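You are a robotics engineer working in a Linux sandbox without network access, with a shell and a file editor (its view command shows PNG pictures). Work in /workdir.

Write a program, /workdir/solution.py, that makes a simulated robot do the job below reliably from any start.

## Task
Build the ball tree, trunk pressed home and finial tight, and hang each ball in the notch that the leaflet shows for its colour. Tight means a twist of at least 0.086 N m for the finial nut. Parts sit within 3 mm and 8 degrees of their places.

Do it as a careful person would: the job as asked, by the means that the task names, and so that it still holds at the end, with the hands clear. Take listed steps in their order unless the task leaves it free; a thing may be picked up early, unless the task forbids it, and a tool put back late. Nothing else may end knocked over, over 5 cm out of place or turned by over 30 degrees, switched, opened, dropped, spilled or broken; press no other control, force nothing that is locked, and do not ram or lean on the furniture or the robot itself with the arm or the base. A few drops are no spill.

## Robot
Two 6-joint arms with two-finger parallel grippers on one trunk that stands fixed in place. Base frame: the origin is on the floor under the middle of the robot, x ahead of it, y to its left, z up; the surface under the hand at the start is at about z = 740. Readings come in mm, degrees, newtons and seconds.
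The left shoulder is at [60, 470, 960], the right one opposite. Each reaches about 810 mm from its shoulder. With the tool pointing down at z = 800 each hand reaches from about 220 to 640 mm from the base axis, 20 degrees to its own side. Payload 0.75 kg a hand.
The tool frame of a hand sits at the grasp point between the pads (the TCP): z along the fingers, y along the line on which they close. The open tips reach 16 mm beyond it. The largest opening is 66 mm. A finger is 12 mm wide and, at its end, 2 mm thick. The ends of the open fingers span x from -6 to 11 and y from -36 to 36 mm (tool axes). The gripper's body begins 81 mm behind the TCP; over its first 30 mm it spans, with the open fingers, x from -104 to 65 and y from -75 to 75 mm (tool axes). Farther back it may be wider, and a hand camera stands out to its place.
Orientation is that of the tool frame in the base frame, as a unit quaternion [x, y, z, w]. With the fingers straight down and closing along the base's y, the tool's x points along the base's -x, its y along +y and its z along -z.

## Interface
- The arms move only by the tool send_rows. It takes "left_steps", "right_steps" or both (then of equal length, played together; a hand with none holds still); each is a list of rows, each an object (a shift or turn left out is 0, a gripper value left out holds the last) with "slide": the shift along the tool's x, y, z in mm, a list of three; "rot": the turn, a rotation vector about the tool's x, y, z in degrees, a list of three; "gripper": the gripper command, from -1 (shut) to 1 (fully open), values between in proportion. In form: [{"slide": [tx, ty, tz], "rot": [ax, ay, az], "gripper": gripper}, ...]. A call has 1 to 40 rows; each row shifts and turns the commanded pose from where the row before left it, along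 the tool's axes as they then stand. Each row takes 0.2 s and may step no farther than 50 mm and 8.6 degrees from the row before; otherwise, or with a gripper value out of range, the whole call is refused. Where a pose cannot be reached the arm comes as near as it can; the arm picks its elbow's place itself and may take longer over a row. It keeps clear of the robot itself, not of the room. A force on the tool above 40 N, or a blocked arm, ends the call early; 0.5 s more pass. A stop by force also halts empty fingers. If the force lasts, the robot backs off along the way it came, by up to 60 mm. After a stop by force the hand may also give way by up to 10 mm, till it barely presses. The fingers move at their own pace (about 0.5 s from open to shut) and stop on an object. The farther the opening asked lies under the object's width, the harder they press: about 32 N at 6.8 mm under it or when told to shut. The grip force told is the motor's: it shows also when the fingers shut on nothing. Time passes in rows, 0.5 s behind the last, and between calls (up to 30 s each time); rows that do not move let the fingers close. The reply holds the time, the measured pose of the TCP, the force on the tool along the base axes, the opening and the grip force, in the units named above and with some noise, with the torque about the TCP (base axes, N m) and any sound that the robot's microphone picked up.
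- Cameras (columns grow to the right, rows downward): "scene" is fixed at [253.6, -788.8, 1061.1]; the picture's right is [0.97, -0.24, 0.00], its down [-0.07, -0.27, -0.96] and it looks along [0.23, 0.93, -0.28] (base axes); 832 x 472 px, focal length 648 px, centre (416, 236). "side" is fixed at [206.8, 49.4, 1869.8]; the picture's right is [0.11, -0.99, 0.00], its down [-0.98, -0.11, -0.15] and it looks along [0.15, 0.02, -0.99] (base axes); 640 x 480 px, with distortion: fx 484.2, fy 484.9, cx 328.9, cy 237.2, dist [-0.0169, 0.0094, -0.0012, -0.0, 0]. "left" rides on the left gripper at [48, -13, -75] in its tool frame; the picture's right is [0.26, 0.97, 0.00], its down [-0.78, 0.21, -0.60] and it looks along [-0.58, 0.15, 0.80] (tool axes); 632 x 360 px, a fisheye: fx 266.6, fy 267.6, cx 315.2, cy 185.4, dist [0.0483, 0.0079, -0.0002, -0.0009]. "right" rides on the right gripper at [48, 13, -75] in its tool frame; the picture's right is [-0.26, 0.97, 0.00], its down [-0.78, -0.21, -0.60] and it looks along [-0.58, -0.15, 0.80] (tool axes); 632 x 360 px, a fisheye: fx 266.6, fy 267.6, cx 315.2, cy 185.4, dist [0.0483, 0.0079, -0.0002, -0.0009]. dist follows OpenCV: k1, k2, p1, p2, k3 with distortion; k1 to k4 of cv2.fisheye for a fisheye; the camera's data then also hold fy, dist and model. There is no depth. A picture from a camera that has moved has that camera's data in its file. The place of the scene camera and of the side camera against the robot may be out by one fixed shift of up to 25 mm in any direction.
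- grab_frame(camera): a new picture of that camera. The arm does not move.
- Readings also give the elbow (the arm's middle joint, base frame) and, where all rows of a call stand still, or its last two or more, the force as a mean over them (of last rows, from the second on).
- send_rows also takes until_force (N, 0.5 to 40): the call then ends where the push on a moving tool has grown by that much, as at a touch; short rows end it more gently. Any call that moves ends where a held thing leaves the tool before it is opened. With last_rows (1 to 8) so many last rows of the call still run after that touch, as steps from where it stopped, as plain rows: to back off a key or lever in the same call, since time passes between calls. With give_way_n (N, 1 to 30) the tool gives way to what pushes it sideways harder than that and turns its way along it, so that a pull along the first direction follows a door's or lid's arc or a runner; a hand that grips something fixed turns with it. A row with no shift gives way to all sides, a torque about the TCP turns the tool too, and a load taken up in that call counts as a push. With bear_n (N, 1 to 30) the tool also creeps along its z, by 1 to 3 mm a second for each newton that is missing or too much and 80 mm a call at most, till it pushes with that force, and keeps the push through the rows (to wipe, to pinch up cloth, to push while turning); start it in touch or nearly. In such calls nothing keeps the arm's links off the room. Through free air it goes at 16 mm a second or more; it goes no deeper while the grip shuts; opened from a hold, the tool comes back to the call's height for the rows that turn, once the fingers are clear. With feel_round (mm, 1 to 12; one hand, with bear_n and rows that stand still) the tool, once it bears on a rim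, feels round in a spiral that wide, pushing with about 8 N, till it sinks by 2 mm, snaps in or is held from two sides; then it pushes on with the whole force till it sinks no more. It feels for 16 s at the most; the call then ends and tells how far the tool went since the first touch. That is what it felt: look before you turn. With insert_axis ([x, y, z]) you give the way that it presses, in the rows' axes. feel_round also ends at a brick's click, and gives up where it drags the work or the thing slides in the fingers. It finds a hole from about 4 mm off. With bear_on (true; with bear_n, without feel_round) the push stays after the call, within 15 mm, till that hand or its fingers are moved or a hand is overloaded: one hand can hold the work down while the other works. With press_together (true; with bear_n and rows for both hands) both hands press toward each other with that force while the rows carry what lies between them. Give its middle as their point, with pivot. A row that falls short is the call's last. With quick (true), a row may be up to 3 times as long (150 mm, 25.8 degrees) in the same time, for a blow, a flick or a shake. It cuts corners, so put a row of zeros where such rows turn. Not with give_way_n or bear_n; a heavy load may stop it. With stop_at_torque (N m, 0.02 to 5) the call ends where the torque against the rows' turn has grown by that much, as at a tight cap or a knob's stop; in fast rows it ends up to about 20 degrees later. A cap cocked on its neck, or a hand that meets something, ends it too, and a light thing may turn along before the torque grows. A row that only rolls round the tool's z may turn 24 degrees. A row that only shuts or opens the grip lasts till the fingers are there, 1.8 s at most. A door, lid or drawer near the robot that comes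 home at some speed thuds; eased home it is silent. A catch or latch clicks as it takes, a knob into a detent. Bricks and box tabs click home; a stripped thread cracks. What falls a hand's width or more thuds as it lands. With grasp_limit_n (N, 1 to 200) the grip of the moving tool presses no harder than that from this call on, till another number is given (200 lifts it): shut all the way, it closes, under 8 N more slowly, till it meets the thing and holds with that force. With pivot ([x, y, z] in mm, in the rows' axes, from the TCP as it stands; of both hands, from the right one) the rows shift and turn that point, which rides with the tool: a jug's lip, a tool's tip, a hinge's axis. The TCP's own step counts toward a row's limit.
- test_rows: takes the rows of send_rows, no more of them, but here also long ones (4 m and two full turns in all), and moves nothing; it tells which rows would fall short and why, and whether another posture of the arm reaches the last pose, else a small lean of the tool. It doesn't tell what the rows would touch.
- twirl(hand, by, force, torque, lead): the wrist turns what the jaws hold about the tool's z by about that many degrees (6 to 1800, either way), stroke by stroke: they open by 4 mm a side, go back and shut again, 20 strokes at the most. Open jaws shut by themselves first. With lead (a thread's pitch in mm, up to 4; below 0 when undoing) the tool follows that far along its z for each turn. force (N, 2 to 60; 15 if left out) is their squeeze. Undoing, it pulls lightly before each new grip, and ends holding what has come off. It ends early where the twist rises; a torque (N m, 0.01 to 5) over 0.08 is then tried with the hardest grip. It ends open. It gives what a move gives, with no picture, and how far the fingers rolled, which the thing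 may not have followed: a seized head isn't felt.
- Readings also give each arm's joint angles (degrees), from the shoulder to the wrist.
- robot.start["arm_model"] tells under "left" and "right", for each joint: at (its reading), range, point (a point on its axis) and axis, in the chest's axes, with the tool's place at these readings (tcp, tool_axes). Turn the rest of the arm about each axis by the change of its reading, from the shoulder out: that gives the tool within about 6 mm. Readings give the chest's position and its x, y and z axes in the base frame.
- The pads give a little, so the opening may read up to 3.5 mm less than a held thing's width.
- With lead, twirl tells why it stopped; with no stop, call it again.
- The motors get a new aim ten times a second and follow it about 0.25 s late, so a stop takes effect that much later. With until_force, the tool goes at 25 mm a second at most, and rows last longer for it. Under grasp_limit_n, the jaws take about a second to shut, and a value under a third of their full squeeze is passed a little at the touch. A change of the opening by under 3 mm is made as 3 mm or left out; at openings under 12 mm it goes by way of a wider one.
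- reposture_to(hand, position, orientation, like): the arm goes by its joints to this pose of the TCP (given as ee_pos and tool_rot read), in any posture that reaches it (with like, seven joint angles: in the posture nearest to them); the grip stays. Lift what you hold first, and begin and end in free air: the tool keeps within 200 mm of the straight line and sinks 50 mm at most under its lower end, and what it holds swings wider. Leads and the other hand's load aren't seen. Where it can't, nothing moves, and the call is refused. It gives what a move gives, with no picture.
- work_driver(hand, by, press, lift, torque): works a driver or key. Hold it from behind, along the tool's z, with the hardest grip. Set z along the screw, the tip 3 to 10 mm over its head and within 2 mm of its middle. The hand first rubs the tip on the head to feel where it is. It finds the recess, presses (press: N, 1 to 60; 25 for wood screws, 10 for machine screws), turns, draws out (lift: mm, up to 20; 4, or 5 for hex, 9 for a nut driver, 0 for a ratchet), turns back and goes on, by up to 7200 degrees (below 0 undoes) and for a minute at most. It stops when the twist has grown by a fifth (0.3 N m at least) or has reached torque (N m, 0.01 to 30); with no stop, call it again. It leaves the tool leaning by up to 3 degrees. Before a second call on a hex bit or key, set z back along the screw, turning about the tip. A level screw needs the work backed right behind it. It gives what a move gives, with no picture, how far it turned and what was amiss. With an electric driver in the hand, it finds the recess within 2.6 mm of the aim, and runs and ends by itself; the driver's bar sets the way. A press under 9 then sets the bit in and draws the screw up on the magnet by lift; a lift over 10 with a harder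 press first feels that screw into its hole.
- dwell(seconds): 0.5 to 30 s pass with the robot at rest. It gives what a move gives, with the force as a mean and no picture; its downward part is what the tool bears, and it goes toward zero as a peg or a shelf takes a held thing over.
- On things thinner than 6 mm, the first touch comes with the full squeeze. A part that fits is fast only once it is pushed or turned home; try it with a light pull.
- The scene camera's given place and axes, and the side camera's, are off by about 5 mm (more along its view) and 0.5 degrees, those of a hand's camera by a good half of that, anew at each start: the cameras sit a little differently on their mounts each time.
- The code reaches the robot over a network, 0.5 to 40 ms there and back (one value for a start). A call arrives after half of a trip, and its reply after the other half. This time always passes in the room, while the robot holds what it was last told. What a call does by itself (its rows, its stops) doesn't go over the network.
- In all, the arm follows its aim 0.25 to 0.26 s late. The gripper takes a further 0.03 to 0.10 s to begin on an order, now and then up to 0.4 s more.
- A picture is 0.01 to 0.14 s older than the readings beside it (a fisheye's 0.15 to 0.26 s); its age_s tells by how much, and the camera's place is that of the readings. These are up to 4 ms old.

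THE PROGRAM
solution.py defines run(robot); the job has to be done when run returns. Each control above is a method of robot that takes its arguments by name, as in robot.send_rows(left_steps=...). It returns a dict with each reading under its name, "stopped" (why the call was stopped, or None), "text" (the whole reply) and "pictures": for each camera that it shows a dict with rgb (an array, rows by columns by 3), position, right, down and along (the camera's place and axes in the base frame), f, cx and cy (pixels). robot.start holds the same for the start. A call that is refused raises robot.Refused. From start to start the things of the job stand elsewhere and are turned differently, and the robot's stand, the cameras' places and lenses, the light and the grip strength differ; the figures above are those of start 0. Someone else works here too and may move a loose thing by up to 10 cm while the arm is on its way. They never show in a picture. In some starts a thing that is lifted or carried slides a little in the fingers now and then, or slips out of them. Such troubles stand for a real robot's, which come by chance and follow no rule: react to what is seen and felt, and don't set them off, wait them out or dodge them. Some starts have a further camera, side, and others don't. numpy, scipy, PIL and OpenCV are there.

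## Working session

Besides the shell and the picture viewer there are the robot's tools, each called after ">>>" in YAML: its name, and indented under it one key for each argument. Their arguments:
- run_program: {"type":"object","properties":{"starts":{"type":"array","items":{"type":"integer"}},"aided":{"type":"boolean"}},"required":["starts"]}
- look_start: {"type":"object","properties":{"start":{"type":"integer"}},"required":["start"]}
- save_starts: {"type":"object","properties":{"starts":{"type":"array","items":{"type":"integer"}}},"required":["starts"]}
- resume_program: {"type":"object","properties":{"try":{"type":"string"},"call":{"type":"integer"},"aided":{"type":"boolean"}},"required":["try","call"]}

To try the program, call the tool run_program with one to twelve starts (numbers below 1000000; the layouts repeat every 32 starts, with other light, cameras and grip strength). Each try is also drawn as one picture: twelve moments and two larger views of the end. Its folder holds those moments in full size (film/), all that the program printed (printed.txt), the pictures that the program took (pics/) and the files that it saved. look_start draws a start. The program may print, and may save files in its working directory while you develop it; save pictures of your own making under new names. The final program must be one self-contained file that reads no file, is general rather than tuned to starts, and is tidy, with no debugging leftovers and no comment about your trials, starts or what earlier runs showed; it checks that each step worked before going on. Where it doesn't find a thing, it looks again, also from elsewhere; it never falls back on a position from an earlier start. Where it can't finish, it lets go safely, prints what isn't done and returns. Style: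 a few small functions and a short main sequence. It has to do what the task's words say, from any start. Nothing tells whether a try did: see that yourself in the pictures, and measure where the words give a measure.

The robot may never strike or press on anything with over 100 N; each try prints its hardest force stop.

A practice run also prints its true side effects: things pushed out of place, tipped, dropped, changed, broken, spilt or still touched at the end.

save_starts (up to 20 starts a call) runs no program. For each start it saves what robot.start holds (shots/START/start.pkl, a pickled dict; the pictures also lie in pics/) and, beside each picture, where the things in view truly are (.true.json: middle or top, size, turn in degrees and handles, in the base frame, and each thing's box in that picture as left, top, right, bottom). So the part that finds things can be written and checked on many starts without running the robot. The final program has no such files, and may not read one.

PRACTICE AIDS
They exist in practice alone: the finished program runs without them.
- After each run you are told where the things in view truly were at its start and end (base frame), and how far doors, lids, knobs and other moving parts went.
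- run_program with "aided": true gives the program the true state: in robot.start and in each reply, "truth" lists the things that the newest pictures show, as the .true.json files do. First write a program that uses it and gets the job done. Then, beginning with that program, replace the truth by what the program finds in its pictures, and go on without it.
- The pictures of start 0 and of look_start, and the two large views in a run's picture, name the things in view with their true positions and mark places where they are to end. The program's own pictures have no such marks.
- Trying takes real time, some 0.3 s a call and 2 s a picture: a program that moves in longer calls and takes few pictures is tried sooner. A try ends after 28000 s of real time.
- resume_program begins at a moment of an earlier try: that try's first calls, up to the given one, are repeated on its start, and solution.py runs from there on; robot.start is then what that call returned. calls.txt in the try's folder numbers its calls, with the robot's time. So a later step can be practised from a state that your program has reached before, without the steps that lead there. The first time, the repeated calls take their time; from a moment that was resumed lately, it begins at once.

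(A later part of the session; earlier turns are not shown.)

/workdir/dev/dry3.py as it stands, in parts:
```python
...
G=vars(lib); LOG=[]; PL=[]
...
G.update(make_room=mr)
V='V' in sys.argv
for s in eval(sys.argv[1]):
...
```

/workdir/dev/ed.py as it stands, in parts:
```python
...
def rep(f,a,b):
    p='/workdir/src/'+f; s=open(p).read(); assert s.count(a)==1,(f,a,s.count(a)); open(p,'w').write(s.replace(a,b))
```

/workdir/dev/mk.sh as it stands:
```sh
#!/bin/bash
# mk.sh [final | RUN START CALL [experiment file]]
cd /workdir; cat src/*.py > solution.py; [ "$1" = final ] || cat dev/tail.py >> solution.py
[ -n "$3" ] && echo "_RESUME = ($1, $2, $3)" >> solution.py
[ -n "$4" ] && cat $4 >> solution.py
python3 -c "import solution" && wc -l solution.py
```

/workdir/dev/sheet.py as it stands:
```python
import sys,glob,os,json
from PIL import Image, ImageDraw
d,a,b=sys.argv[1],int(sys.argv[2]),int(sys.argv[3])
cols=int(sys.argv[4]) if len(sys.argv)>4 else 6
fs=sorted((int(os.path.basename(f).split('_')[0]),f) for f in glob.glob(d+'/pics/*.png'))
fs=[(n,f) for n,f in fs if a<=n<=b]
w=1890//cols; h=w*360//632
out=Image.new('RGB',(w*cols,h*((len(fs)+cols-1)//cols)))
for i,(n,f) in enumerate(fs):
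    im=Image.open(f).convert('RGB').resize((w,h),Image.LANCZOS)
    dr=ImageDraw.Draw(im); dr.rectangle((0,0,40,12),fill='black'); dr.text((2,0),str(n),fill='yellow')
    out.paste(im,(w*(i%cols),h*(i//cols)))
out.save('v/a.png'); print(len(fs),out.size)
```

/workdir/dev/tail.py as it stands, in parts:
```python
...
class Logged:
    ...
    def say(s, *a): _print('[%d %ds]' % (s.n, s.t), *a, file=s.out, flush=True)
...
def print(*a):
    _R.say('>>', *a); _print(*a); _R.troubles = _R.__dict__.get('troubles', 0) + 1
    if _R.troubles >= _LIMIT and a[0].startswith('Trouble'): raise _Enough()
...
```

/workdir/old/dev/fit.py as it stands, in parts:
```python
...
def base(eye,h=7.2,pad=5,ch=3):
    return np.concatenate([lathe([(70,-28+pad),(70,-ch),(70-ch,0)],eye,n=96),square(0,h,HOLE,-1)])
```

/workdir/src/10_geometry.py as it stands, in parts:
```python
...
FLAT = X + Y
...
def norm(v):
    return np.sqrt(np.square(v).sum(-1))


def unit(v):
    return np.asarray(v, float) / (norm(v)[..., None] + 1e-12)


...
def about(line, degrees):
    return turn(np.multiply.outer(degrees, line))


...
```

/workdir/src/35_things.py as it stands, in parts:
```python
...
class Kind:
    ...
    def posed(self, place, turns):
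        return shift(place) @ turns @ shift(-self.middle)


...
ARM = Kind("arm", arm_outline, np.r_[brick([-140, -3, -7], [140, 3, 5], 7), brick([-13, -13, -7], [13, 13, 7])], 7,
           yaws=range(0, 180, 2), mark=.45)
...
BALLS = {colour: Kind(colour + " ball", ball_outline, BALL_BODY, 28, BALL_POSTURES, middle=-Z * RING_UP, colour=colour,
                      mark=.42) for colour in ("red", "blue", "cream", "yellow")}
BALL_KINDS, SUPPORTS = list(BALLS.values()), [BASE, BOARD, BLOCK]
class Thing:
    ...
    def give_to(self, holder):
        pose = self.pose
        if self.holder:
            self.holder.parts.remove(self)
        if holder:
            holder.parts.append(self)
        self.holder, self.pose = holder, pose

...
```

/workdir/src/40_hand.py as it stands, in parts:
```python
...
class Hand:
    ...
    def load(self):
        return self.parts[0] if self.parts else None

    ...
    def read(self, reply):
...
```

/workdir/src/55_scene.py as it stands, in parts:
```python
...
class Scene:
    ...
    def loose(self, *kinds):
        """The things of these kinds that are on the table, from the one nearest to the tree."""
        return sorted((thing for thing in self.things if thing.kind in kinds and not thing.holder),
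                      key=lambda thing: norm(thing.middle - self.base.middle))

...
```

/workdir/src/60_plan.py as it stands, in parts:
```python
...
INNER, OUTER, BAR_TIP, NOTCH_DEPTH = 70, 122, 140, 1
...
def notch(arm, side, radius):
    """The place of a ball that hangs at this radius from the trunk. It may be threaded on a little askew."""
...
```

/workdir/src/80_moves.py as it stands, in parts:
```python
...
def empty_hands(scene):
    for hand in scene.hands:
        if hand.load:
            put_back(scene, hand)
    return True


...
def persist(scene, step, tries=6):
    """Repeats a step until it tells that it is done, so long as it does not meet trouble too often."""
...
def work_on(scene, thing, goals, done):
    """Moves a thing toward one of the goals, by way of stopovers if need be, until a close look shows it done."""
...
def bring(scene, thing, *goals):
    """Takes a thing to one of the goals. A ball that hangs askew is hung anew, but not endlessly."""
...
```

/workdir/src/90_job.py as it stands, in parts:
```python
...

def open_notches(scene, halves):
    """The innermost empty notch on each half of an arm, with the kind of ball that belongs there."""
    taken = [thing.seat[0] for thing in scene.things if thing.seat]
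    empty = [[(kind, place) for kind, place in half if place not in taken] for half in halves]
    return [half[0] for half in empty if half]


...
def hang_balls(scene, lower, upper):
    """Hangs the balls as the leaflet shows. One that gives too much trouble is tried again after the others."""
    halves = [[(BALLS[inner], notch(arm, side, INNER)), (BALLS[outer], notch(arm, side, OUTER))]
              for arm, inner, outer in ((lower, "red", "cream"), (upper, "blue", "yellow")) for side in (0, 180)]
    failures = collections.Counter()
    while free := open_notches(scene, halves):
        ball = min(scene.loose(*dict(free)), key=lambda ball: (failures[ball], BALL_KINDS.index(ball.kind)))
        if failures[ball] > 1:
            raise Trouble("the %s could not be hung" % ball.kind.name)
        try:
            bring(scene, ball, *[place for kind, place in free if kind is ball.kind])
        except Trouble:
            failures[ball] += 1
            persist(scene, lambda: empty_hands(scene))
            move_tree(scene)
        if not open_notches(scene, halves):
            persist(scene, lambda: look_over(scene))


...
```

```bash
cd /workdir; ls runs/04[356]*/log.pk 2>/dev/null | wc -l; cat > dev/near.py <<'E'
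import glob,pickle,sys,numpy as np
for f in sorted(glob.glob('runs/04[356]*/log.pk')):
    st=None; out=None
    with open(f,'rb') as fh:
        while True:
            try: name,k,r=pickle.load(fh)
            except Exception: break
            if name=='note' and 'state' in k:
                T=k['state']['things']
                if any('ball' in t[0] and isinstance(t[1],int) for t in T): break
                if not any(isinstance(t[1],str) for t in T): st=T
    if st:
        b=[t for t in st if t[0]=='base'][0][2][:2,3]
        d=sorted((int(np.linalg.norm((t[2]@[0,0,-40,1])[:2]-b)),t[0][:2]) for t in st if 'ball' in t[0] or t[0] in('board','block'))
        print(f.split('/')[1],[x for x in d if x[0]<235])
E
python3 dev/near.py; grep -h "PUT .* ball.* to \(board\|block\)" runs/04[356]*/out.txt | awk '{for(i=1;i<=NF;i++) if($i=="to") print $(i+1)}' | sort | uniq -c; grep -h "PUT .* ball.* to table" runs/04[356]*/out.txt | wc -l
```

```text
24
043_start67 [(149, 'bl'), (229, 're')]
043_start71 [(111, 'bl'), (155, 'cr'), (220, 'bl')]
043_start74 [(187, 'bl')]
043_start76 [(131, 'bl'), (227, 'bl')]
043_start78 []
043_start79 [(154, 'bl'), (216, 'ye'), (229, 're')]
043_start81 [(155, 'bl'), (234, 'ye')]
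043_start89 [(145, 'bl')]
045_start112 [(157, 'bl'), (225, 'cr')]
045_start115 [(161, 'bl'), (187, 'bl'), (195, 'ye')]
045_start120 [(167, 'bl'), (234, 'cr')]
045_start122 [(153, 'bl')]
045_start123 [(146, 'bl'), (221, 're')]
045_start124 [(209, 'bl'), (231, 're')]
045_start125 []
045_start127 [(143, 'bl')]
046_start100 []
046_start101 [(141, 'bl'), (226, 're'), (233, 're')]
046_start105 []
046_start109 [(224, 'cr')]
046_start115 [(139, 'bl'), (178, 'bl'), (211, 'ye')]
046_start119 [(146, 'bl')]
046_start126 [(151, 'bl')]
046_start96 []
      8 block
     42 board
56
```

```bash
cd /workdir; cp -r src old/src_047; python3 - <<'E'
import sys; sys.path.insert(0,'dev')
from ed import rep
rep('90_job.py','''def open_notches(scene, halves):
    """The innermost empty notch on each half of an arm, with the kind of ball that belongs there."""
    taken = [thing.seat[0] for thing in scene.things if thing.seat]
    empty = [[(kind, place) for kind, place in half if place not in taken] for half in halves]
    return [half[0] for half in empty if half]
''','''def hanging(scene, place):
    return [thing for thing in scene.things if thing.seat and thing.seat[0] is place]


def open_notches(scene, halves):
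    """The innermost empty notch on each half of an arm, with the kind of ball that belongs there."""
    empty = [[(kind, place) for kind, place in half if not hanging(scene, place)] for half in halves]
    return [half[0] for half in empty if half]


def in_the_way(scene, halves):
    """The balls that stand under the arms, where the hand would brush hung ones, or hang in front of an empty notch."""
    balls = [ball for ball in scene.loose(*BALL_KINDS) if norm((ball.middle - scene.base.middle) * FLAT) < BAR_TIP + 35]
    for (_, inner), (_, outer) in halves:
        if not hanging(scene, inner):
            balls += hanging(scene, outer)
    return balls


def clear_the_way(scene, halves):
    for ball in in_the_way(scene, halves):
        try:
            work_on(scene, ball, [], lambda: ball not in in_the_way(scene, halves))
        except Trouble:
            persist(scene, lambda: empty_hands(scene))
''')
rep('90_job.py','''    while free := open_notches(scene, halves):
        ball = min(''','''    while open_notches(scene, halves):
        clear_the_way(scene, halves)
        free = open_notches(scene, halves)
        ball = min(''')
E
sed -n '/^def hang_balls/,/^def stand_down/p' src/90_job.py; awk 'length>120' src/*.py; dev/mk.sh; cat dev/lib.py | head -20; cat dev/dry.py | head -60; cat dev/x_plumb.py | head -30; grep -n "BRING red\|MOVE_TREE" runs/046_start100/out.txt runs/046_start96/out.txt runs/046_start105/out.txt runs/043_start71/out.txt
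```

```text
def hang_balls(scene, lower, upper):
    """Hangs the balls as the leaflet shows. One that gives too much trouble is tried again after the others."""
    halves = [[(BALLS[inner], notch(arm, side, INNER)), (BALLS[outer], notch(arm, side, OUTER))]
              for arm, inner, outer in ((lower, "red", "cream"), (upper, "blue", "yellow")) for side in (0, 180)]
    failures = collections.Counter()
    while open_notches(scene, halves):
        clear_the_way(scene, halves)
        free = open_notches(scene, halves)
        ball = min(scene.loose(*dict(free)), key=lambda ball: (failures[ball], BALL_KINDS.index(ball.kind)))
        if failures[ball] > 1:
            raise Trouble("the %s could not be hung" % ball.kind.name)
        try:
            bring(scene, ball, *[place for kind, place in free if kind is ball.kind])
        except Trouble:
            failures[ball] += 1
            persist(scene, lambda: empty_hands(scene))
            move_tree(scene)
        if not open_notches(scene, halves):
            persist(scene, lambda: look_over(scene))


def stand_down(scene):
2380 solution.py
import glob,pickle,time,sys,os,json
for _f in sorted(glob.glob(os.environ.get('SRC','/workdir/src')+'/*.py')): exec(compile(open(_f).read(),_f,'exec'))
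from mont import mont
np.set_printoptions(suppress=True,precision=1,linewidth=200)
class Logged:
    def __init__(s,robot):
        s._r=robot; s.start=robot.start; s.Refused=robot.Refused; s._f=open('log.pk','wb'); s.n=0; s._w('start',{},robot.start); s.truth=robot.start.get('truth'); s.out=open('out.txt','w'); s.t=0
    def _w(s,name,k,r):
        r=dict(r); r['pictures']={c:dict(p,rgb=cv2.imencode('.png',p['rgb'])[1]) for c,p in r['pictures'].items()}
        pickle.dump((name,k,r),s._f); s._f.flush()
    def note(s,**k): pickle.dump(('note',k,{}),s._f)
    def say(s,*a): print('[%d]'%s.n,*a,file=s.out,flush=True)
    def __getattr__(s,name):
        def call(**k):
            r=getattr(s._r,name)(**k); s.n+=1; s._w(name,k,r); s.truth=r.get('truth') or s.truth; s.t=r.get('time',s.t)
            if r.get('stopped'): s.say('STOP',r['stopped'])
            return r
        return call
def rundir(n): return glob.glob('/workdir/runs/%03d_*'%n)[0] if isinstance(n,int) else '/workdir/runs/%03d_start%d'%n
def loadlog(n):
import sys; sys.path.insert(0,'/workdir/dev')
from lib import *
START=pickle.load(open('/workdir/shots/0/start.pkl','rb'))
def fake(s,seed=0):
    rng=np.random.default_rng(s+100*seed); rb=Stub(); rb.start=START; sc=Scene.__new__(Scene); sc.hands=[Hand(rb,h) for h in SHOULDER]; sc.things=T=true_things(TRUTH0[str(s)]); sc.lost=set()
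    sc.base,sc.board,sc.block,sc.trunk=[[t for t in T if t.kind is k][0] for k in (BASE,BOARD,BLOCK,TRUNK)]; sc.trunk.give_to(sc.block)
    b=sc.board.middle; x0=min(b[0]-165,min(t.middle[0] for t in T)-18); lx=max(b[0]+200,max(t.middle[0] for t in T if t.middle[1]<b[1]+260)+70)
    top=(GRID[...,0]>x0)&(GRID[...,0]<x0+700)&(GRID[...,1]>b[1]-380)&(GRID[...,1]<b[1]+860)&~((GRID[...,0]>lx)&(GRID[...,1]<b[1]+170))
    top=top.astype(np.uint8); border=cv2.morphologyEx(top,cv2.MORPH_GRADIENT,np.ones((4,4)))*(GRID[...,0]>x0+10)*(GRID[...,1]>b[1]-370)
    feet=GRID[::3,::3][border[::3,::3]>0]; sc.walls=np.concatenate([feet+(Z+.4*X)*h for h in range(0,420,10)]); sc.top=top>0
    for t in T:
        if t.kind in BALL_KINDS and t.tilt>45:
            c=t.middle*FLAT+Z*761; R0=put_at(t.pose,0*Z); O=Room([u.points for u in T if u is not t],floor=0); best=-99
            for i in range(40):
                p=t.kind.posed(c,about(Z,rng.uniform(0,360))@R0); g=O.distance(placed(p,RING_POINTS)).min()
                if g>best: best=g; t.pose=p
                if g>-3: break
    return sc
def lean(p): return angle(axis(p,2),-Z)
def apply(sc,t,p):
    pick=t.pose@p.grip; t.give_to(None); pl=p.places; t.pose=shift(-placed(put_at(pl.site(p.site),0*Z),pl.entry[-1]))@p.path[-1]@inverse(p.grip)
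    return '%s%d>%d'%(p.hand.side[0],lean(pick),lean(p.path[-1]))
def why(sc,t):
    print('   WHY',t.kind.name,t.middle,show(t.pose),'ranges',[int(h.range(t.middle)) for h in sc.hands],'near',[(u.kind.name[:5],int(cKDTree(u.points).query(t.points)[0].min())) for u in sorted([u for u in sc.things if u is not t],key=lambda u:cKDTree(u.points).query(t.points)[0].min())[:4]],'wall',int(cKDTree(sc.walls).query(t.middle)[0]))
    for h in sc.hands:
        for g in HANDLES[t.kind]:
            e=effort(h,t.pose@g.poses); c=grip_costs(h,t.pose,g,sc.room(aim=t),way_out(t)); c0=grip_costs(h,t.pose,g,Room([],[t.points]),way_out(t))
            if np.isfinite(e).any(): print('      ',h.side,g.width,'reach',np.isfinite(e).sum(),'alone',np.isfinite(c0).sum(),'free',np.isfinite(c).sum())
def plot(sc,name='/workdir/v/a.png'):
    im=np.full((750,1300,3),255,np.uint8); P=lambda p:np.c_[800-p[:,1],900-p[:,0]].astype(int)
    for u in P(sc.walls[sc.walls[:,2]<745]): cv2.circle(im,tuple(u.tolist()),1,(0,0,0),-1)
    col={'wood':(60,120,180),'green':(0,160,0),'red':(0,0,220),'blue':(200,50,0),'cream':(160,160,160),'yellow':(0,200,220)}
    for t in sc.things:
        for u in P(t.points): cv2.circle(im,tuple(u.tolist()),1,col[t.kind.colour],-1)
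    if name: cv2.imwrite(name,im)
    return im

def _fine(hand, goal, point, across):
    for k in range(7):
        miss = placed(hand.pose, point) - goal
        if abs(miss @ across) < .2 and norm(miss) < 1: break
        hand.nudge(goal, point)
    return k, placed(hand.pose, point) - goal

def _hanging(view, ball, site):
    top = placed(ball.pose, Z * RING_BORE)
    pivot = put_at(site, top * FLAT + (at(site) + RING_BORE) * Z)
    yaw = heading(axis(inverse(site) @ ball.pose, 0))
    fits = [Fit([view], ball_outline, pivot @ about(X, roll) @ about(Z, yaw) @ shift(-Z * RING_BORE), [1.5, 1, 1, 5, 1, 4], WIDE[2:], pivot) for roll in (0, 4, -4)]
    _R.say('      fits', *['%.2f/%.1f' % (f.score, _roll(site, f.pose)) for f in fits])
    return max(fits, key=lambda fit: fit.score)

def _roll(site, pose): return np.degrees(np.arcsin(axis(pose, 2) @ axis(site, 1)))

def _tb(ball, arm):
    T = _R.truth; c = placed(ball.pose, -27 * Z)
    u = min([u for u in T if u['name'] == ball.kind.name], key=lambda u: norm(u['centre'] - c))
    return 'TRUE %s y%d t%d' % (u['centre'], u['yaw'], u['tilt'])

_OFFS = iter([0, 0, .5, -.5, 1, -1, 1.7, -1.7] + [0] * 50)
def _trials(hand, ball):
    arm = ball.seat[0].holder
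    site = ball.seat[0].site(ball.seat[1]); across = axis(site, 1); grip = inverse(ball.local)
    for k in range(_N):
        off = next(_OFFS) if _N > 5 else 0
        top = placed(ball.local, Z * RING_BORE)
runs/046_start100/out.txt:39:[169 314s] MOVE_TREE  cpu68
runs/046_start100/out.txt:123:[413 636s] MOVE_TREE  cpu104
runs/046_start100/out.txt:213:[828 1230s] MOVE_TREE  cpu155
runs/046_start100/out.txt:218:[835 1245s] BRING red ball cpu164
runs/046_start100/out.txt:244:[920 1364s] BRING red ball cpu177
runs/046_start96/out.txt:112:[362 664s] MOVE_TREE  cpu112
runs/046_start96/out.txt:230:[687 1156s] MOVE_TREE  cpu175
runs/046_start96/out.txt:331:[1159 1855s] MOVE_TREE  cpu238
runs/046_start96/out.txt:349:[1206 1930s] BRING red ball cpu255
runs/046_start96/out.txt:386:[1319 2104s] BRING red ball cpu277
runs/046_start105/out.txt:49:[202 351s] MOVE_TREE  cpu68
runs/046_start105/out.txt:133:[446 672s] MOVE_TREE  cpu104
runs/046_start105/out.txt:233:[895 1307s] MOVE_TREE  cpu160
runs/046_start105/out.txt:238:[901 1319s] BRING red ball cpu166
runs/046_start105/out.txt:277:[1032 1516s] BRING red ball cpu190
runs/043_start71/out.txt:62:[245 412s] MOVE_TREE  cpu54
runs/043_start71/out.txt:156:[526 797s] MOVE_TREE  cpu90
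runs/043_start71/out.txt:260:[998 1485s] MOVE_TREE  cpu155
runs/043_start71/out.txt:265:[1004 1495s] BRING red ball cpu162
runs/043_start71/out.txt:293:[1101 1639s] BRING red ball cpu179
```

```bash
cd /workdir; python3 - <<'E'
s=open('dev/dry3.py').read()
s=s.replace("V='V' in sys.argv","""_lo=look_over; DROP=[]
def lo(sc):
    if sc not in DROP:
        DROP.append(sc); rng=np.random.default_rng(len(DROP)); LOG.append('DROP')
        for kind in (BALLS['red'],BALLS['blue']):
            b=[t for t in sc.things if t.kind is kind][rng.integers(2)]; c=b.middle*FLAT+Z*761
            b.give_to(None); b.seat=None; b.pose=b.rest=kind.posed(c+rng.normal(0,15,3)*FLAT+unit((c-sc.base.middle)*FLAT)*50,about(Z,rng.uniform(0,360))@about(Y,110))
    return _lo(sc)
G.update(look_over=lo)
V='V' in sys.argv""")
open('dev/dry4.py','w').write(s)
E
(python3 dev/dry4.py "[7,0,19,4,13,22]" > v/dry4.txt 2>&1 &)
cat > dev/x_clear.py <<'E'

def _experiment(sc):
    lower, upper = [p for p in sc.base.parts if p.kind is ARM]
    halves = [[(BALLS[inner], notch(arm, side, INNER)), (BALLS[outer], notch(arm, side, OUTER))]
              for arm, inner, outer in ((lower, "red", "cream"), (upper, "blue", "yellow")) for side in (0, 180)]
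    _R.say('X clear', [b.kind.name for b in in_the_way(sc, halves)]); clear_the_way(sc, halves)
    for half in (halves[0], halves[3]):
        kind, place = half[1]; bring(sc, sc.loose(kind)[0], place)
    _R.say('X clear', [b.kind.name for b in in_the_way(sc, halves)]); clear_the_way(sc, halves)
    _R.say('X left', [b.kind.name for b in in_the_way(sc, halves)])
_EXPERIMENT = _experiment
E
sed -n 258,268p runs/043_start71/out.txt; dev/mk.sh 43 71 1004 dev/x_clear.py
```

```text
[985 1464s]    twists 133 5 7 6 7 5 4 8 6 2 7 3 5 5 4 5 7 8 6 3 [-5.5  1.3 -0.6]
[996 1481s]    twists 138 8 7 13 15 27 [ 4.5 -2.2  0. ]
[998 1485s] MOVE_TREE  cpu155
[1004 1495s]    locate base 0.58 [521.4 326.4 767.6] x4 z(-161>0)
[1004 1495s]    sight base 0.51/0.8 0.89/0.8 [-0.  0. -0.] 0.4deg 
[1004 1495s]    found base [-0.3 -0.9 -0.8] 2.3deg true-3-5+0 y-142 t0
[1004 1495s]   examined base true-3-5+0 y-142 t0
[1004 1495s] BRING red ball cpu162
[1010 1517s]    locate red ball 0.69 [278.3  92.  808.6] x55 z(-57>1)
[1010 1517s]    share 0.69
[1010 1517s]   examined red ball true-4-2+0 y-125 t0
2392 solution.py
```

>>> resume_program:
  try: "043_start71"
  call: 1004
  aided: true

```text
start 71: the program ran to its end; ended at 2072 s after 373 calls; force stops 1, the hardest at 40 N; side effects: none; picture: runs/048_start71/film.png
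truly, at the start (base frame, mm): tree base middle [401.0, 39.0, 754.0], turned -89.0 degrees; notched arm middle [594.0, 245.0, 747.0], turned 73.0 degrees; green bead middle [445.0, 271.0, 756.0], turned -6.0 degrees; red ball middle [274.0, 90.0, 782.0], turned -125.0 degrees; red ball middle [569.0, -101.0, 782.0], turned 61.0 degrees; cream ball middle [468.0, 175.0, 782.0], turned -24.0 degrees; cream ball middle [298.0, -326.0, 782.0], turned -148.0 degrees; notched arm middle [342.0, 351.0, 747.0], turned -1.0 degrees; green bead middle [319.0, 279.0, 756.0], turned 122.0 degrees; blue ball middle [329.0, 163.0, 782.0], turned -93.0 degrees; blue ball middle [547.0, 35.0, 782.0], turned -65.0 degrees; yellow ball middle [283.0, 19.0, 782.0], turned 71.0 degrees; yellow ball middle [482.0, -324.0, 782.0], turned 177.0 degrees; tree trunk middle [408.0, 511.0, 856.0], turned -88.0 degrees; finial nut middle [275.0, 520.0, 753.0], turned -128.0 degrees; ball board middle [370.0, -160.0, 750.0], turned -90.0 degrees
truly, at the end (base frame, mm): tree base middle [519.0, 321.0, 754.0], turned -142.0 degrees; notched arm middle [519.0, 321.0, 871.0], turned -143.0 degrees; green bead middle [519.0, 321.0, 894.0], turned 127.0 degrees; red ball middle [274.0, 90.0, 782.0], turned -125.0 degrees; red ball middle [569.0, -101.0, 782.0], turned 61.0 degrees; cream ball middle [390.0, 605.0, 782.0], turned -91.0 degrees; cream ball middle [298.0, -326.0, 782.0], turned -148.0 degrees; notched arm middle [520.0, 321.0, 917.0], turned 127.0 degrees; green bead middle [520.0, 321.0, 940.0], turned 127.0 degrees; blue ball middle [329.0, 163.0, 782.0], turned -93.0 degrees; blue ball middle [408.0, 511.0, 798.0], turned -119.0 degrees; yellow ball middle [481.0, 604.0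, 782.0], turned 179.0 degrees; yellow ball middle [482.0, -324.0, 782.0], turned 177.0 degrees; tree trunk middle [519.0, 321.0, 858.0], turned 128.0 degrees; finial nut middle [519.0, 321.0, 973.0], turned 75.0 degrees; trunk block middle [408.0, 511.0, 753.0], turned -88.0 degrees
```

```bash
cd /workdir; cat v/dry4.txt; grep -v "   load\|   sight\|   creep\|   share\|   locate\|   found\|   entry" runs/048_start71/out.txt | cut -c1-190
```

```text
7 blL30>30T | baL24>24Tq75 fiL10>10T fiL45>36T fiL14>30T blL33>33H blL22>22T reR22>22T reL16>24~0/9 peek crR7>7T peek yeR0>0T DROP reL43>43T ROOM baL7>7Tq77 <the hands cannot get at the blue ball.> crL0>0H yeL0>0T reL2>2T reL42>53H blL40>40T blL51>46H 115s
0 blL37>37T yeL54>54T | baL8>8Tq74 baL16>16Tq79 fiL0>0T fiL37>44T fiL0>15T baL0>0Tq77 reR14>14T reR38>46H crL12>12T crL48>47H crR61>48H yeR37>37T DROP reL46>46T blL53>53T blL11>11T blL59>47H crL0>0T yeL0>0T reL49>46H 127s
19 yeL29>29T | baL31>31Tq66 baL31>31Tq76 fiL16>16T fiL45>36T fiL4>15T blL0>0H blL0>0T reR0>0T blR0>0T peek crR22>22T yeR0>0T DROP ROOM baL0>0Tq80 <the hands cannot get at the blue ball.> way4/137 way-0/88 reL57>47H crL0>0T yeL0>0T blL39>71H way3/116 114s
4 | baL0>0Tq80 baL0>0Tq84 fiL30>51T fiL7>15T blR7>7H crR39>39T crR38>46H DROP ROOM baL0>0Tq91 <the hands cannot get at the blue ball.> crL0>0H yeL0>0H reL34>61H blL42>53H 94s
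13 | baL0>0Tq92 baL0>0Tq88 fiL0>0T fiL37>44T ROOM blR21>21H reR34>34T reR42>53H reR0>0H way2/68 blL40>17~0/10 crR2>2T crR42>53H DROP reL55>55T blL60>60T crL0>0H yeL0>0H reL42>53H blL2>2T blL49>46H 143s
22 | baL0>0Tq97 arL8>8T baL0>0Tq92 fiL23>23T fiL30>51T fiL0>15T reR0>0H yeR0>0H DROP blL32>32T ROOM baL0>0Tq95 <the hands cannot get at the red ball.> crL0>0H yeL0>0H reL2>2T reL41>55H blL56>41H 127s
[1004 0s] X clear ['blue ball', 'cream ball']
[1010 1510s]   examined blue ball true-1-5+0 y-137 t0
[1010 1510s]  PICK blue ball left RING_GRIPS cost31 lean23>23 to block [408.3 516.2 826.4] x63 z(60>0)
[1026 1536s]   picked true-1-5+1 y-137 t1
[1026 1536s]  PUT blue ball left RING_GRIPS cost16 lean19>22 to block [408.3 516.2 826.4] x63 z(60>0)
[1036 1548s]    aimed 0.75/98 [ 1.3  0.1 -0.5] yaw0.3 dy -0 +1 +1
[1060 1573s]   examined blue ball true-1-5-0 y-119 t1
[1068 1603s]   examined cream ball true-4-5-0 y-24 t0
[1068 1603s]  PICK cream ball left RING_GRIPS cost32 lean0>0 to table [450. 610. 809.] x30 z(0>0)
[1082 1628s]   picked true-4-5+0 y-24 t1
[1082 1628s]  PUT cream ball left RING_GRIPS cost31 lean2>1 to table [450. 610. 809.] x30 z(0>0)
[1107 1664s]   examined cream ball true+1-5+1 y29 t0
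[1107 1664s] BRING cream ball cpu23
[1113 1671s]   examined cream ball true+1-5+1 y29 t0
[1113 1671s]  PICK cream ball left RING_GRIPS cost8 lean1>0 to arm [425.2 251.9 859. ] x-142 z(74>0)
[1126 1688s]   picked true+1-5+1 y29 t0
[1126 1688s]  PUT cream ball left RING_GRIPS cost7 lean1>2 to arm [425.2 251.9 859. ] x-142 z(74>0)
[1138 1715s]    aimed 0.84/73 [1.  0.2 0.3] yaw0.1 dy -0 +1 +1
[1159 1735s]    notch 0.61 held r-0 p+0 side+0.16 -> roll+1.8 pitch-0.4 yaw-0 along+0.4 side-0.41 dz+0.2 t3
[1171 1747s]    notch 0.61 held r+2 p-1 side+0.07 -> roll+2.2 pitch-0.3 yaw-1 along-0.1 side+0.19 dz+0.1 t3
[1179 1756s]    notch 0.62 held r+3 p-1 side+0.08 -> roll+4.2 pitch-0.1 yaw-1 along-0.5 side+0.42 dz+0.2 t5
[1193 1769s]    notch 0.62 held r+5 p-0 side+0.07 -> roll-5.9 pitch+0.0 yaw-1 along+0.9 side-0.75 dz+0.1 t6
[1206 1783s]    notch 0.62 held r-6 p-0 side-0.02 -> roll+0.7 pitch+0.3 yaw-1 along-0.2 side-0.16 dz+0.2 t1
[1213 1795s]   examined cream ball true-3-5+0 y-143 t1
[1213 1795s] BRING yellow ball cpu40
[1219 1814s]   examined yellow ball true-6-2-0 y71 t0
[1219 1814s]  PICK yellow ball left RING_GRIPS cost25 lean22>22 to arm [597.2 230.9 905. ] x128 z(33>0)
[1233 1833s]   picked true-6-2-1 y71 t1
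[1233 1833s]  PUT yellow ball left RING_GRIPS cost14 lean23>22 to arm [597.2 230.9 905. ] x128 z(33>0)
[1243 1846s]    aimed 0.68/54 [-1.3  0.6  0.1] yaw-0.2 dy -0 +1 +0
[1261 1864s]    notch 0.60 held r+0 p-1 side+0.01 -> roll-3.5 pitch-0.1 yaw-1 along-0.1 side+0.14 dz+0.1 t3
[1272 1875s]    notch 0.73 held r-3 p+0 side+0.04 -> roll-1.6 pitch+0.3 yaw+1 along-0.0 side+0.39 dz+0.0 t1
[1279 1888s]   examined yellow ball true-4-6+1 y127 t1
[1279 1888s] X clear ['cream ball', 'yellow ball']
[1285 1902s]   examined cream ball true-3-5-0 y-143 t1
[1285 1902s]  PICK cream ball left RING_GRIPS cost34 lean0>0 to table [390. 610. 809.] x-90 z(0>0)
[1301 1942s]   picked true-4-4-1 y-143 t1
[1301 1942s]  PUT cream ball left RING_GRIPS cost34 lean2>2 to table [390. 610. 809.] x-90 z(0>0)
[1329 1981s]   examined cream ball true+1-5-0 y-91 t0
[1335 1999s]   examined yellow ball true-3-6+0 y127 t1
[1335 1999s]  PICK yellow ball left RING_GRIPS cost58 lean23>23 to table [480. 610. 809.] x0 z(0>0)
[1353 2036s]   picked true-4-7+1 y127 t1
[1353 2036s]  PUT yellow ball left RING_GRIPS cost45 lean24>23 to table [480. 610. 809.] x0 z(0>0)
[1377 2072s]   examined yellow ball true+1-6+1 y179 t0
[1377 2072s] X left []
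[1377 2072s] END cpu88
```

```bash
cd /workdir; dev/mk.sh final; cp solution.py old/solution_049.py; grep -n "open(\|pickle\|truth\|_R\b" solution.py; head -30 solution.py; rm -f runs/043*/log.pk runs/045*/log.pk; df -h . | tail -1
```

```text
2215 solution.py
"""Builds the ball tree and hangs its balls.

The hand cameras survey the table, which also calibrates the arms. Each part is then found closely, taken, seen in the
fingers, aimed by sight and put in its place, and is checked there. A step that fails is repeated in another way.

Lengths are in mm and angles in degrees. A pose is a 4 x 4 matrix; most functions also take arrays of poses.
"""
import collections
import contextlib
import copy
import itertools
from functools import cached_property, partial

import cv2
import numpy as np
from scipy.optimize import least_squares
from scipy.spatial import cKDTree
from scipy.spatial.transform import Rotation

X, Y, Z = np.eye(3)
FLAT = X + Y
TABLE = 740.0
inverse = np.linalg.inv


class Trouble(Exception):
    """A step did not work."""


# ---------------------------------------------------------------- geometry
/dev/vda        252G  8.8G   73G  11% /
```

>>> run_program:
  starts: [199,196,201,205,214,217,220,223]

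```text
start 199: the program ran to its end; ended at 4323 s after 2858 calls; force stops 1, the hardest at 40 N; side effects: none; picture: runs/049_start199/film.png
truly, at the start (base frame, mm): tree base middle [401.0, 39.0, 754.0], turned -89.0 degrees; notched arm middle [594.0, 245.0, 747.0], turned 73.0 degrees; green bead middle [445.0, 271.0, 756.0], turned -6.0 degrees; red ball middle [274.0, 90.0, 782.0], turned -125.0 degrees; red ball middle [569.0, -101.0, 782.0], turned 61.0 degrees; cream ball middle [468.0, 175.0, 782.0], turned -24.0 degrees; cream ball middle [298.0, -326.0, 782.0], turned -148.0 degrees; notched arm middle [342.0, 351.0, 747.0], turned -1.0 degrees; green bead middle [319.0, 279.0, 756.0], turned 122.0 degrees; blue ball middle [329.0, 163.0, 782.0], turned -93.0 degrees; blue ball middle [547.0, 35.0, 782.0], turned -65.0 degrees; yellow ball middle [283.0, 19.0, 782.0], turned 71.0 degrees; yellow ball middle [482.0, -324.0, 782.0], turned 177.0 degrees; tree trunk middle [408.0, 511.0, 856.0], turned -88.0 degrees; finial nut middle [275.0, 520.0, 753.0], turned -128.0 degrees; ball board middle [370.0, -160.0, 750.0], turned -90.0 degrees
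truly, at the end (base frame, mm): tree base middle [491.0, 396.0, 754.0], turned -40.0 degrees; notched arm middle [492.0, 396.0, 871.0], turned 50.0 degrees; green bead middle [492.0, 396.0, 894.0], turned 50.0 degrees; red ball middle [447.0, 342.0, 833.0], turned 50.0 degrees; red ball middle [386.0, 187.0, 782.0], turned 30.0 degrees; cream ball middle [414.0, 303.0, 833.0], turned -130.0 degrees; cream ball middle [298.0, -326.0, 782.0], turned -148.0 degrees; notched arm middle [492.0, 396.0, 917.0], turned 139.0 degrees; green bead middle [491.0, 396.0, 940.0], turned 139.0 degrees; blue ball middle [544.0, 350.0, 879.0], turned -41.0 degrees; blue ball middle [440.0, 442.0, 879.0], turned 139.0 degrees; yellow ball middle [399.0, 476.0, 879.0], turned 139.0 degrees; yellow ball middle [583.0, 317.0, 879.0], turned -41.0 degrees; tree trunk middle [491.0, 396.0, 858.0], turned -130.0 degrees; finial nut middle [491.0, 396.0, 973.0], turned -177.0 degrees; trunk block middle [401.0, 512.0, 753.0], turned -88.0 degrees
Trouble: a move was stopped in row 16 (left hand): the force on the tool passed its limit at 40 N (the readings are from after the stop); the commanded pose is now the measured one.
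Not done: the red ball could not be hung. Not on the tree: red ball, cream ball.

start 196: the program ran to its end; ended at 2412 s after 1583 calls; force stops 0; side effects: none; picture: runs/049_start196/film.png
truly, at the start (base frame, mm): tree base middle [509.0, 309.0, 754.0], turned -49.0 degrees; notched arm middle [486.0, 457.0, 747.0], turned -2.0 degrees; green bead middle [293.0, 377.0, 756.0], turned 79.0 degrees; red ball middle [405.0, 101.0, 782.0], turned -171.0 degrees; red ball middle [481.0, 123.0, 782.0], turned -135.0 degrees; cream ball middle [625.0, -35.0, 759.0], turned 89.0 degrees; cream ball middle [360.0, -141.0, 782.0], turned -32.0 degrees; notched arm middle [516.0, 507.0, 747.0], turned 2.0 degrees; green bead middle [374.0, 740.0, 756.0], turned -16.0 degrees; blue ball middle [538.0, -117.0, 782.0], turned -157.0 degrees; blue ball middle [564.0, 159.0, 782.0], turned 103.0 degrees; yellow ball middle [464.0, -114.0, 782.0], turned -57.0 degrees; yellow ball middle [386.0, -46.0, 791.0], turned 0.0 degrees; tree trunk middle [452.0, 606.0, 856.0], turned -116.0 degrees; finial nut middle [319.0, 586.0, 753.0], turned 2.0 degrees; ball board middle [420.0, -10.0, 750.0], turned -90.0 degrees
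truly, at the end (base frame, mm): tree base middle [442.0, 365.0, 754.0], turned -44.0 degrees; notched arm middle [442.0, 365.0, 871.0], turned 44.0 degrees; green bead middle [442.0, 365.0, 894.0], turned 43.0 degrees; red ball middle [391.0, 316.0, 833.0], turned -139.0 degrees; red ball middle [492.0, 412.0, 833.0], turned -139.0 degrees; cream ball middle [530.0, 448.0, 833.0], turned 43.0 degrees; cream ball middle [353.0, 281.0, 833.0], turned 43.0 degrees; notched arm middle [442.0, 365.0, 917.0], turned -45.0 degrees; green bead middle [442.0, 365.0, 940.0], turned -47.0 degrees; blue ball middle [492.0, 315.0, 879.0], turned -46.0 degrees; blue ball middle [392.0, 414.0, 879.0], turned 136.0 degrees; yellow ball middle [355.0, 451.0, 879.0], turned -44.0 degrees; yellow ball middle [528.0, 280.0, 879.0], turned -45.0 degrees; tree trunk middle [442.0, 365.0, 858.0], turned -136.0 degrees; finial nut middle [442.0, 365.0, 973.0], turned -127.0 degrees; trunk block middle [453.0, 606.0, 753.0], turned -116.0 degrees
The tree is built and all balls hang.

start 201: the program ran to its end; ended at 2688 s after 1825 calls; force stops 0; side effects: none; picture: runs/049_start201/film.png
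truly, at the start (base frame, mm): tree base middle [488.0, 136.0, 754.0], turned 25.0 degrees; notched arm middle [291.0, 174.0, 747.0], turned -97.0 degrees; green bead middle [351.0, 450.0, 756.0], turned -167.0 degrees; red ball middle [358.0, -244.0, 761.0], turned -113.0 degrees; red ball middle [567.0, -77.0, 782.0], turned 77.0 degrees; cream ball middle [404.0, -48.0, 782.0], turned -128.0 degrees; cream ball middle [332.0, -264.0, 782.0], turned -175.0 degrees; notched arm middle [417.0, 362.0, 747.0], turned 4.0 degrees; green bead middle [255.0, 477.0, 756.0], turned -101.0 degrees; blue ball middle [248.0, -299.0, 782.0], turned -104.0 degrees; blue ball middle [475.0, -8.0, 782.0], turned -14.0 degrees; yellow ball middle [318.0, -42.0, 782.0], turned 68.0 degrees; yellow ball middle [557.0, -263.0, 782.0], turned -168.0 degrees; tree trunk middle [462.0, 468.0, 856.0], turned -119.0 degrees; finial nut middle [337.0, 548.0, 753.0], turned -29.0 degrees; ball board middle [370.0, -160.0, 750.0], turned -90.0 degrees
truly, at the end (base frame, mm): tree base middle [399.0, 239.0, 754.0], turned 25.0 degrees; notched arm middle [398.0, 239.0, 871.0], turned -155.0 degrees; green bead middle [398.0, 239.0, 894.0], turned 114.0 degrees; red ball middle [336.0, 210.0, 833.0], turned 25.0 degrees; red ball middle [462.0, 270.0, 833.0], turned -155.0 degrees; cream ball middle [289.0, 189.0, 833.0], turned -156.0 degrees; cream ball middle [509.0, 290.0, 833.0], turned -155.0 degrees; notched arm middle [398.0, 239.0, 917.0], turned -67.0 degrees; green bead middle [398.0, 239.0, 940.0], turned -156.0 degrees; blue ball middle [425.0, 174.0, 879.0], turned 106.0 degrees; blue ball middle [370.0, 303.0, 879.0], turned -67.0 degrees; yellow ball middle [444.0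, 128.0, 879.0], turned 114.0 degrees; yellow ball middle [351.0, 350.0, 879.0], turned -67.0 degrees; tree trunk middle [399.0, 239.0, 858.0], turned -155.0 degrees; finial nut middle [399.0, 239.0, 973.0], turned -134.0 degrees; trunk block middle [462.0, 468.0, 753.0], turned -119.0 degrees
The tree is built and all balls hang.

start 205: the program ran to its end; ended at 2857 s after 1873 calls; force stops 0; side effects: none; picture: runs/049_start205/film.png
truly, at the start (base frame, mm): tree base middle [409.0, 212.0, 754.0], turned -64.0 degrees; notched arm middle [429.0, 371.0, 747.0], turned 179.0 degrees; green bead middle [407.0, 612.0, 756.0], turned 13.0 degrees; red ball middle [625.0, -61.0, 756.0], turned 180.0 degrees; red ball middle [469.0, -182.0, 782.0], turned 172.0 degrees; cream ball middle [596.0, 224.0, 782.0], turned -75.0 degrees; cream ball middle [301.0, -200.0, 757.0], turned -103.0 degrees; notched arm middle [417.0, 449.0, 747.0], turned 4.0 degrees; green bead middle [331.0, 683.0, 756.0], turned -9.0 degrees; blue ball middle [603.0, -154.0, 782.0], turned -18.0 degrees; blue ball middle [385.0, -182.0, 782.0], turned -85.0 degrees; yellow ball middle [305.0, 45.0, 782.0], turned -6.0 degrees; yellow ball middle [522.0, 39.0, 782.0], turned 137.0 degrees; tree trunk middle [566.0, 599.0, 856.0], turned -53.0 degrees; finial nut middle [406.0, 514.0, 753.0], turned -33.0 degrees; ball board middle [420.0, -60.0, 750.0], turned -90.0 degrees
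truly, at the end (base frame, mm): tree base middle [435.0, 400.0, 754.0], turned -40.0 degrees; notched arm middle [434.0, 400.0, 871.0], turned -130.0 degrees; green bead middle [434.0, 400.0, 894.0], turned -40.0 degrees; red ball middle [479.0, 453.0, 833.0], turned -130.0 degrees; red ball middle [390.0, 346.0, 833.0], turned 52.0 degrees; cream ball middle [356.0, 307.0, 833.0], turned -130.0 degrees; cream ball middle [512.0, 493.0, 833.0], turned 50.0 degrees; notched arm middle [434.0, 400.0, 917.0], turned -40.0 degrees; green bead middle [434.0, 400.0, 940.0], turned -40.0 degrees; blue ball middle [381.0, 445.0, 879.0], turned 139.0 degrees; blue ball middle [488.0, 355.0, 879.0], turned -40.0 degrees; yellow ball middle [342.0, 478.0, 879.0], turned 138.0 degrees; yellow ball middle [527.0, 322.0, 879.0], turned 140.0 degrees; tree trunk middle [435.0, 400.0, 858.0], turned -40.0 degrees; finial nut middle [435.0, 400.0, 973.0], turned 45.0 degrees; trunk block middle [565.0, 599.0, 753.0], turned -53.0 degrees
Trouble: the arm is not where it was.
The tree is built and all balls hang.

start 214: the program ran to its end; ended at 2776 s after 1825 calls; force stops 0; side effects: none; picture: runs/049_start214/film.png
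truly, at the start (base frame, mm): tree base middle [404.0, 279.0, 754.0], turned 7.0 degrees; notched arm middle [467.0, 441.0, 747.0], turned 7.0 degrees; green bead middle [238.0, 581.0, 756.0], turned -35.0 degrees; red ball middle [270.0, -44.0, 790.0], turned 136.0 degrees; red ball middle [408.0, -148.0, 782.0], turned 24.0 degrees; cream ball middle [549.0, 80.0, 782.0], turned 80.0 degrees; cream ball middle [323.0, -177.0, 782.0], turned -167.0 degrees; notched arm middle [374.0, 512.0, 747.0], turned 0.0 degrees; green bead middle [517.0, 642.0, 756.0], turned 37.0 degrees; blue ball middle [566.0, 152.0, 782.0], turned -107.0 degrees; blue ball middle [280.0, 102.0, 782.0], turned 115.0 degrees; yellow ball middle [498.0, -148.0, 782.0], turned -122.0 degrees; yellow ball middle [387.0, 132.0, 782.0], turned 30.0 degrees; tree trunk middle [422.0, 588.0, 856.0], turned -90.0 degrees; finial nut middle [243.0, 376.0, 753.0], turned -32.0 degrees; ball board middle [370.0, -10.0, 750.0], turned -90.0 degrees
truly, at the end (base frame, mm): tree base middle [454.0, 395.0, 754.0], turned 46.0 degrees; notched arm middle [454.0, 395.0, 871.0], turned 47.0 degrees; green bead middle [454.0, 395.0, 894.0], turned -132.0 degrees; red ball middle [501.0, 446.0, 833.0], turned -133.0 degrees; red ball middle [407.0, 344.0, 833.0], turned 49.0 degrees; cream ball middle [536.0, 485.0, 833.0], turned 47.0 degrees; cream ball middle [372.0, 305.0, 833.0], turned -133.0 degrees; notched arm middle [454.0, 395.0, 917.0], turned -43.0 degrees; green bead middle [454.0, 394.0, 940.0], turned 47.0 degrees; blue ball middle [504.0, 347.0, 879.0], turned -43.0 degrees; blue ball middle [403.0, 442.0, 879.0], turned 137.0 degrees; yellow ball middle [365.0, 476.0, 879.0],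 turned -43.0 degrees; yellow ball middle [543.0, 312.0, 879.0], turned 137.0 degrees; tree trunk middle [454.0, 395.0, 858.0], turned -132.0 degrees; finial nut middle [454.0, 395.0, 973.0], turned -107.0 degrees; trunk block middle [420.0, 588.0, 753.0], turned -91.0 degrees
Trouble: the arm is not where it was.
Trouble: the arm is not where it was.
The tree is built and all balls hang.

start 217: the program ran to its end; ended at 2957 s after 1964 calls; force stops 0; side effects: none; picture: runs/049_start217/film.png
truly, at the start (base frame, mm): tree base middle [405.0, 110.0, 754.0], turned -45.0 degrees; notched arm middle [538.0, 272.0, 747.0], turned -179.0 degrees; green bead middle [339.0, 259.0, 756.0], turned 109.0 degrees; red ball middle [546.0, -14.0, 782.0], turned 4.0 degrees; red ball middle [408.0, -310.0, 782.0], turned 58.0 degrees; cream ball middle [439.0, -24.0, 757.0], turned -62.0 degrees; cream ball middle [350.0, -33.0, 782.0], turned -79.0 degrees; notched arm middle [640.0, 455.0, 747.0], turned -81.0 degrees; green bead middle [333.0, 349.0, 756.0], turned 125.0 degrees; blue ball middle [257.0, 114.0, 782.0], turned 158.0 degrees; blue ball middle [262.0, -22.0, 782.0], turned 117.0 degrees; yellow ball middle [484.0, -303.0, 782.0], turned -22.0 degrees; yellow ball middle [296.0, -298.0, 782.0], turned -27.0 degrees; tree trunk middle [444.0, 475.0, 856.0], turned -86.0 degrees; finial nut middle [265.0, 418.0, 753.0], turned 167.0 degrees; ball board middle [370.0, -160.0, 750.0], turned -90.0 degrees
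truly, at the end (base frame, mm): tree base middle [434.0, 330.0, 754.0], turned -48.0 degrees; notched arm middle [434.0, 329.0, 871.0], turned -139.0 degrees; green bead middle [434.0, 330.0, 894.0], turned 131.0 degrees; red ball middle [381.0, 283.0, 833.0], turned 41.0 degrees; red ball middle [487.0, 376.0, 833.0], turned -139.0 degrees; cream ball middle [525.0, 410.0, 833.0], turned -139.0 degrees; cream ball middle [343.0, 250.0, 833.0], turned -139.0 degrees; notched arm middle [434.0, 330.0, 917.0], turned -49.0 degrees; green bead middle [434.0, 330.0, 940.0], turned 131.0 degrees; blue ball middle [389.0, 383.0, 879.0], turned -49.0 degrees; blue ball middle [480.0, 276.0, 879.0], turned -49.0 degrees; yellow ball middle [513.0, 237.0, 879.0], turned -48.0 degrees; yellow ball middle [356.0, 421.0, 879.0], turned 130.0 degrees; tree trunk middle [434.0, 330.0, 858.0], turned -139.0 degrees; finial nut middle [434.0, 330.0, 973.0], turned 65.0 degrees; trunk block middle [445.0, 475.0, 753.0], turned -85.0 degrees
The tree is built and all balls hang.

start 220: the program ran to its end; ended at 2565 s after 1719 calls; force stops 0; side effects: none; picture: runs/049_start220/film.png
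truly, at the start (base frame, mm): tree base middle [346.0, 209.0, 754.0], turned 4.0 degrees; notched arm middle [444.0, 346.0, 747.0], turned -5.0 degrees; green bead middle [376.0, 480.0, 756.0], turned -171.0 degrees; red ball middle [264.0, 75.0, 782.0], turned 177.0 degrees; red ball middle [414.0, 74.0, 782.0], turned -18.0 degrees; cream ball middle [342.0, 24.0, 782.0], turned 105.0 degrees; cream ball middle [435.0, -1.0, 782.0], turned -125.0 degrees; notched arm middle [383.0, 414.0, 747.0], turned 0.0 degrees; green bead middle [253.0, 498.0, 756.0], turned 89.0 degrees; blue ball middle [461.0, -242.0, 782.0], turned 0.0 degrees; blue ball middle [566.0, -147.0, 782.0], turned 65.0 degrees; yellow ball middle [627.0, 188.0, 782.0], turned -87.0 degrees; yellow ball middle [528.0, 81.0, 782.0], turned -22.0 degrees; tree trunk middle [525.0, 492.0, 856.0], turned -89.0 degrees; finial nut middle [450.0, 615.0, 753.0], turned 11.0 degrees; ball board middle [370.0, -110.0, 750.0], turned -90.0 degrees
truly, at the end (base frame, mm): tree base middle [437.0, 307.0, 754.0], turned 35.0 degrees; notched arm middle [437.0, 307.0, 871.0], turned 35.0 degrees; green bead middle [437.0, 307.0, 894.0], turned 125.0 degrees; red ball middle [495.0, 348.0, 833.0], turned -146.0 degrees; red ball middle [380.0, 266.0, 833.0], turned 35.0 degrees; cream ball middle [537.0, 376.0, 833.0], turned -144.0 degrees; cream ball middle [337.0, 238.0, 833.0], turned -145.0 degrees; notched arm middle [437.0, 307.0, 917.0], turned -56.0 degrees; green bead middle [437.0, 307.0, 940.0], turned 34.0 degrees; blue ball middle [475.0, 248.0, 879.0], turned 124.0 degrees; blue ball middle [398.0, 364.0, 879.0], turned 124.0 degrees; yellow ball middle [369.0, 407.0, 879.0], turned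 -55.0 degrees; yellow ball middle [505.0, 207.0, 879.0], turned -56.0 degrees; tree trunk middle [437.0, 307.0, 858.0], turned -145.0 degrees; finial nut middle [437.0, 307.0, 973.0], turned 60.0 degrees; trunk block middle [525.0, 493.0, 753.0], turned -89.0 degrees
The tree is built and all balls hang.

start 223: the program ran to its end; ended at 2571 s after 1736 calls; force stops 0; side effects: none; picture: runs/049_start223/film.png
truly, at the start (base frame, mm): tree base middle [351.0, 200.0, 754.0], turned 90.0 degrees; notched arm middle [532.0, 312.0, 747.0], turned -3.0 degrees; green bead middle [326.0, 567.0, 756.0], turned -109.0 degrees; red ball middle [487.0, 236.0, 782.0], turned -151.0 degrees; red ball middle [560.0, 158.0, 782.0], turned -28.0 degrees; cream ball middle [607.0, -191.0, 782.0], turned -20.0 degrees; cream ball middle [411.0, -287.0, 782.0], turned 156.0 degrees; notched arm middle [403.0, 403.0, 747.0], turned 2.0 degrees; green bead middle [480.0, 677.0, 756.0], turned 63.0 degrees; blue ball middle [488.0, -1.0, 782.0], turned 75.0 degrees; blue ball middle [619.0, -77.0, 782.0], turned 76.0 degrees; yellow ball middle [468.0, 117.0, 782.0], turned 87.0 degrees; yellow ball middle [323.0, 42.0, 782.0], turned -149.0 degrees; tree trunk middle [575.0, 496.0, 856.0], turned -96.0 degrees; finial nut middle [287.0, 322.0, 753.0], turned 61.0 degrees; ball board middle [420.0, -110.0, 750.0], turned -90.0 degrees
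truly, at the end (base frame, mm): tree base middle [435.0, 497.0, 754.0], turned 153.0 degrees; notched arm middle [435.0, 496.0, 871.0], turned 65.0 degrees; green bead middle [435.0, 496.0, 894.0], turned -115.0 degrees; red ball middle [405.0, 433.0, 833.0], turned -116.0 degrees; red ball middle [466.0, 559.0, 833.0], turned -116.0 degrees; cream ball middle [383.0, 387.0, 833.0], turned 64.0 degrees; cream ball middle [489.0, 604.0, 833.0], turned -116.0 degrees; notched arm middle [435.0, 496.0, 917.0], turned -26.0 degrees; green bead middle [435.0, 496.0, 940.0], turned 64.0 degrees; blue ball middle [371.0, 525.0, 879.0], turned 154.0 degrees; blue ball middle [497.0, 466.0, 879.0], turned 155.0 degrees; yellow ball middle [544.0, 444.0, 879.0], turned 155.0 degrees; yellow ball middle [326.0, 550.0, 879.0], turned -26.0 degrees; tree trunk middle [435.0, 497.0, 858.0], turned -115.0 degrees; finial nut middle [435.0, 497.0, 973.0], turned 142.0 degrees; trunk block middle [573.0, 496.0, 753.0], turned -96.0 degrees
The tree is built and all balls hang.
```

```bash
cd /workdir; ls runs/049_start199/pics/*.png | sed 's/.*\///' | sort -n | awk -F_ '$1>900 && $1<2000 {printf "%s ",$1}'; echo; python3 dev/sheet.py runs/049_start199 1100 1480 8
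```

```text
903 916 920 923 926 954 957 961 964 967 978 982 985 988 1009 1013 1016 1019 1022 1225 1228 1231 1234 1239 1249 1253 1256 1259 1263 1266 1269 1288 1291 1296 1306 1309 1326 1329 1332 1335 1338 1349 1355 1358 1361 1394 1402 1413 1417 1420 1425 1428 1432 1444 1447 1468 1471 1474 1485 1489 1492 1495 1498 1516 1519 1522 1533 1537 1540 1543 1563 1566 1569 1583 1586 1603 1606 1609 1621 1625 1628 1631 1650 1653 1656 1667 1670 1688 1691 1695 1706 1710 1713 1716 1736 1739 1742 1753 1756 1775 1778 1782 1792 1796 1799 1802 1820 1823 1826 1837 1840 1859 1862 1865 1876 1880 1883 1886 1904 1907 1910 1922 1937 1940 1943 1946 1949 1960 1963 1982 1985 1988 1991 1994 
39 (1888, 670)
```

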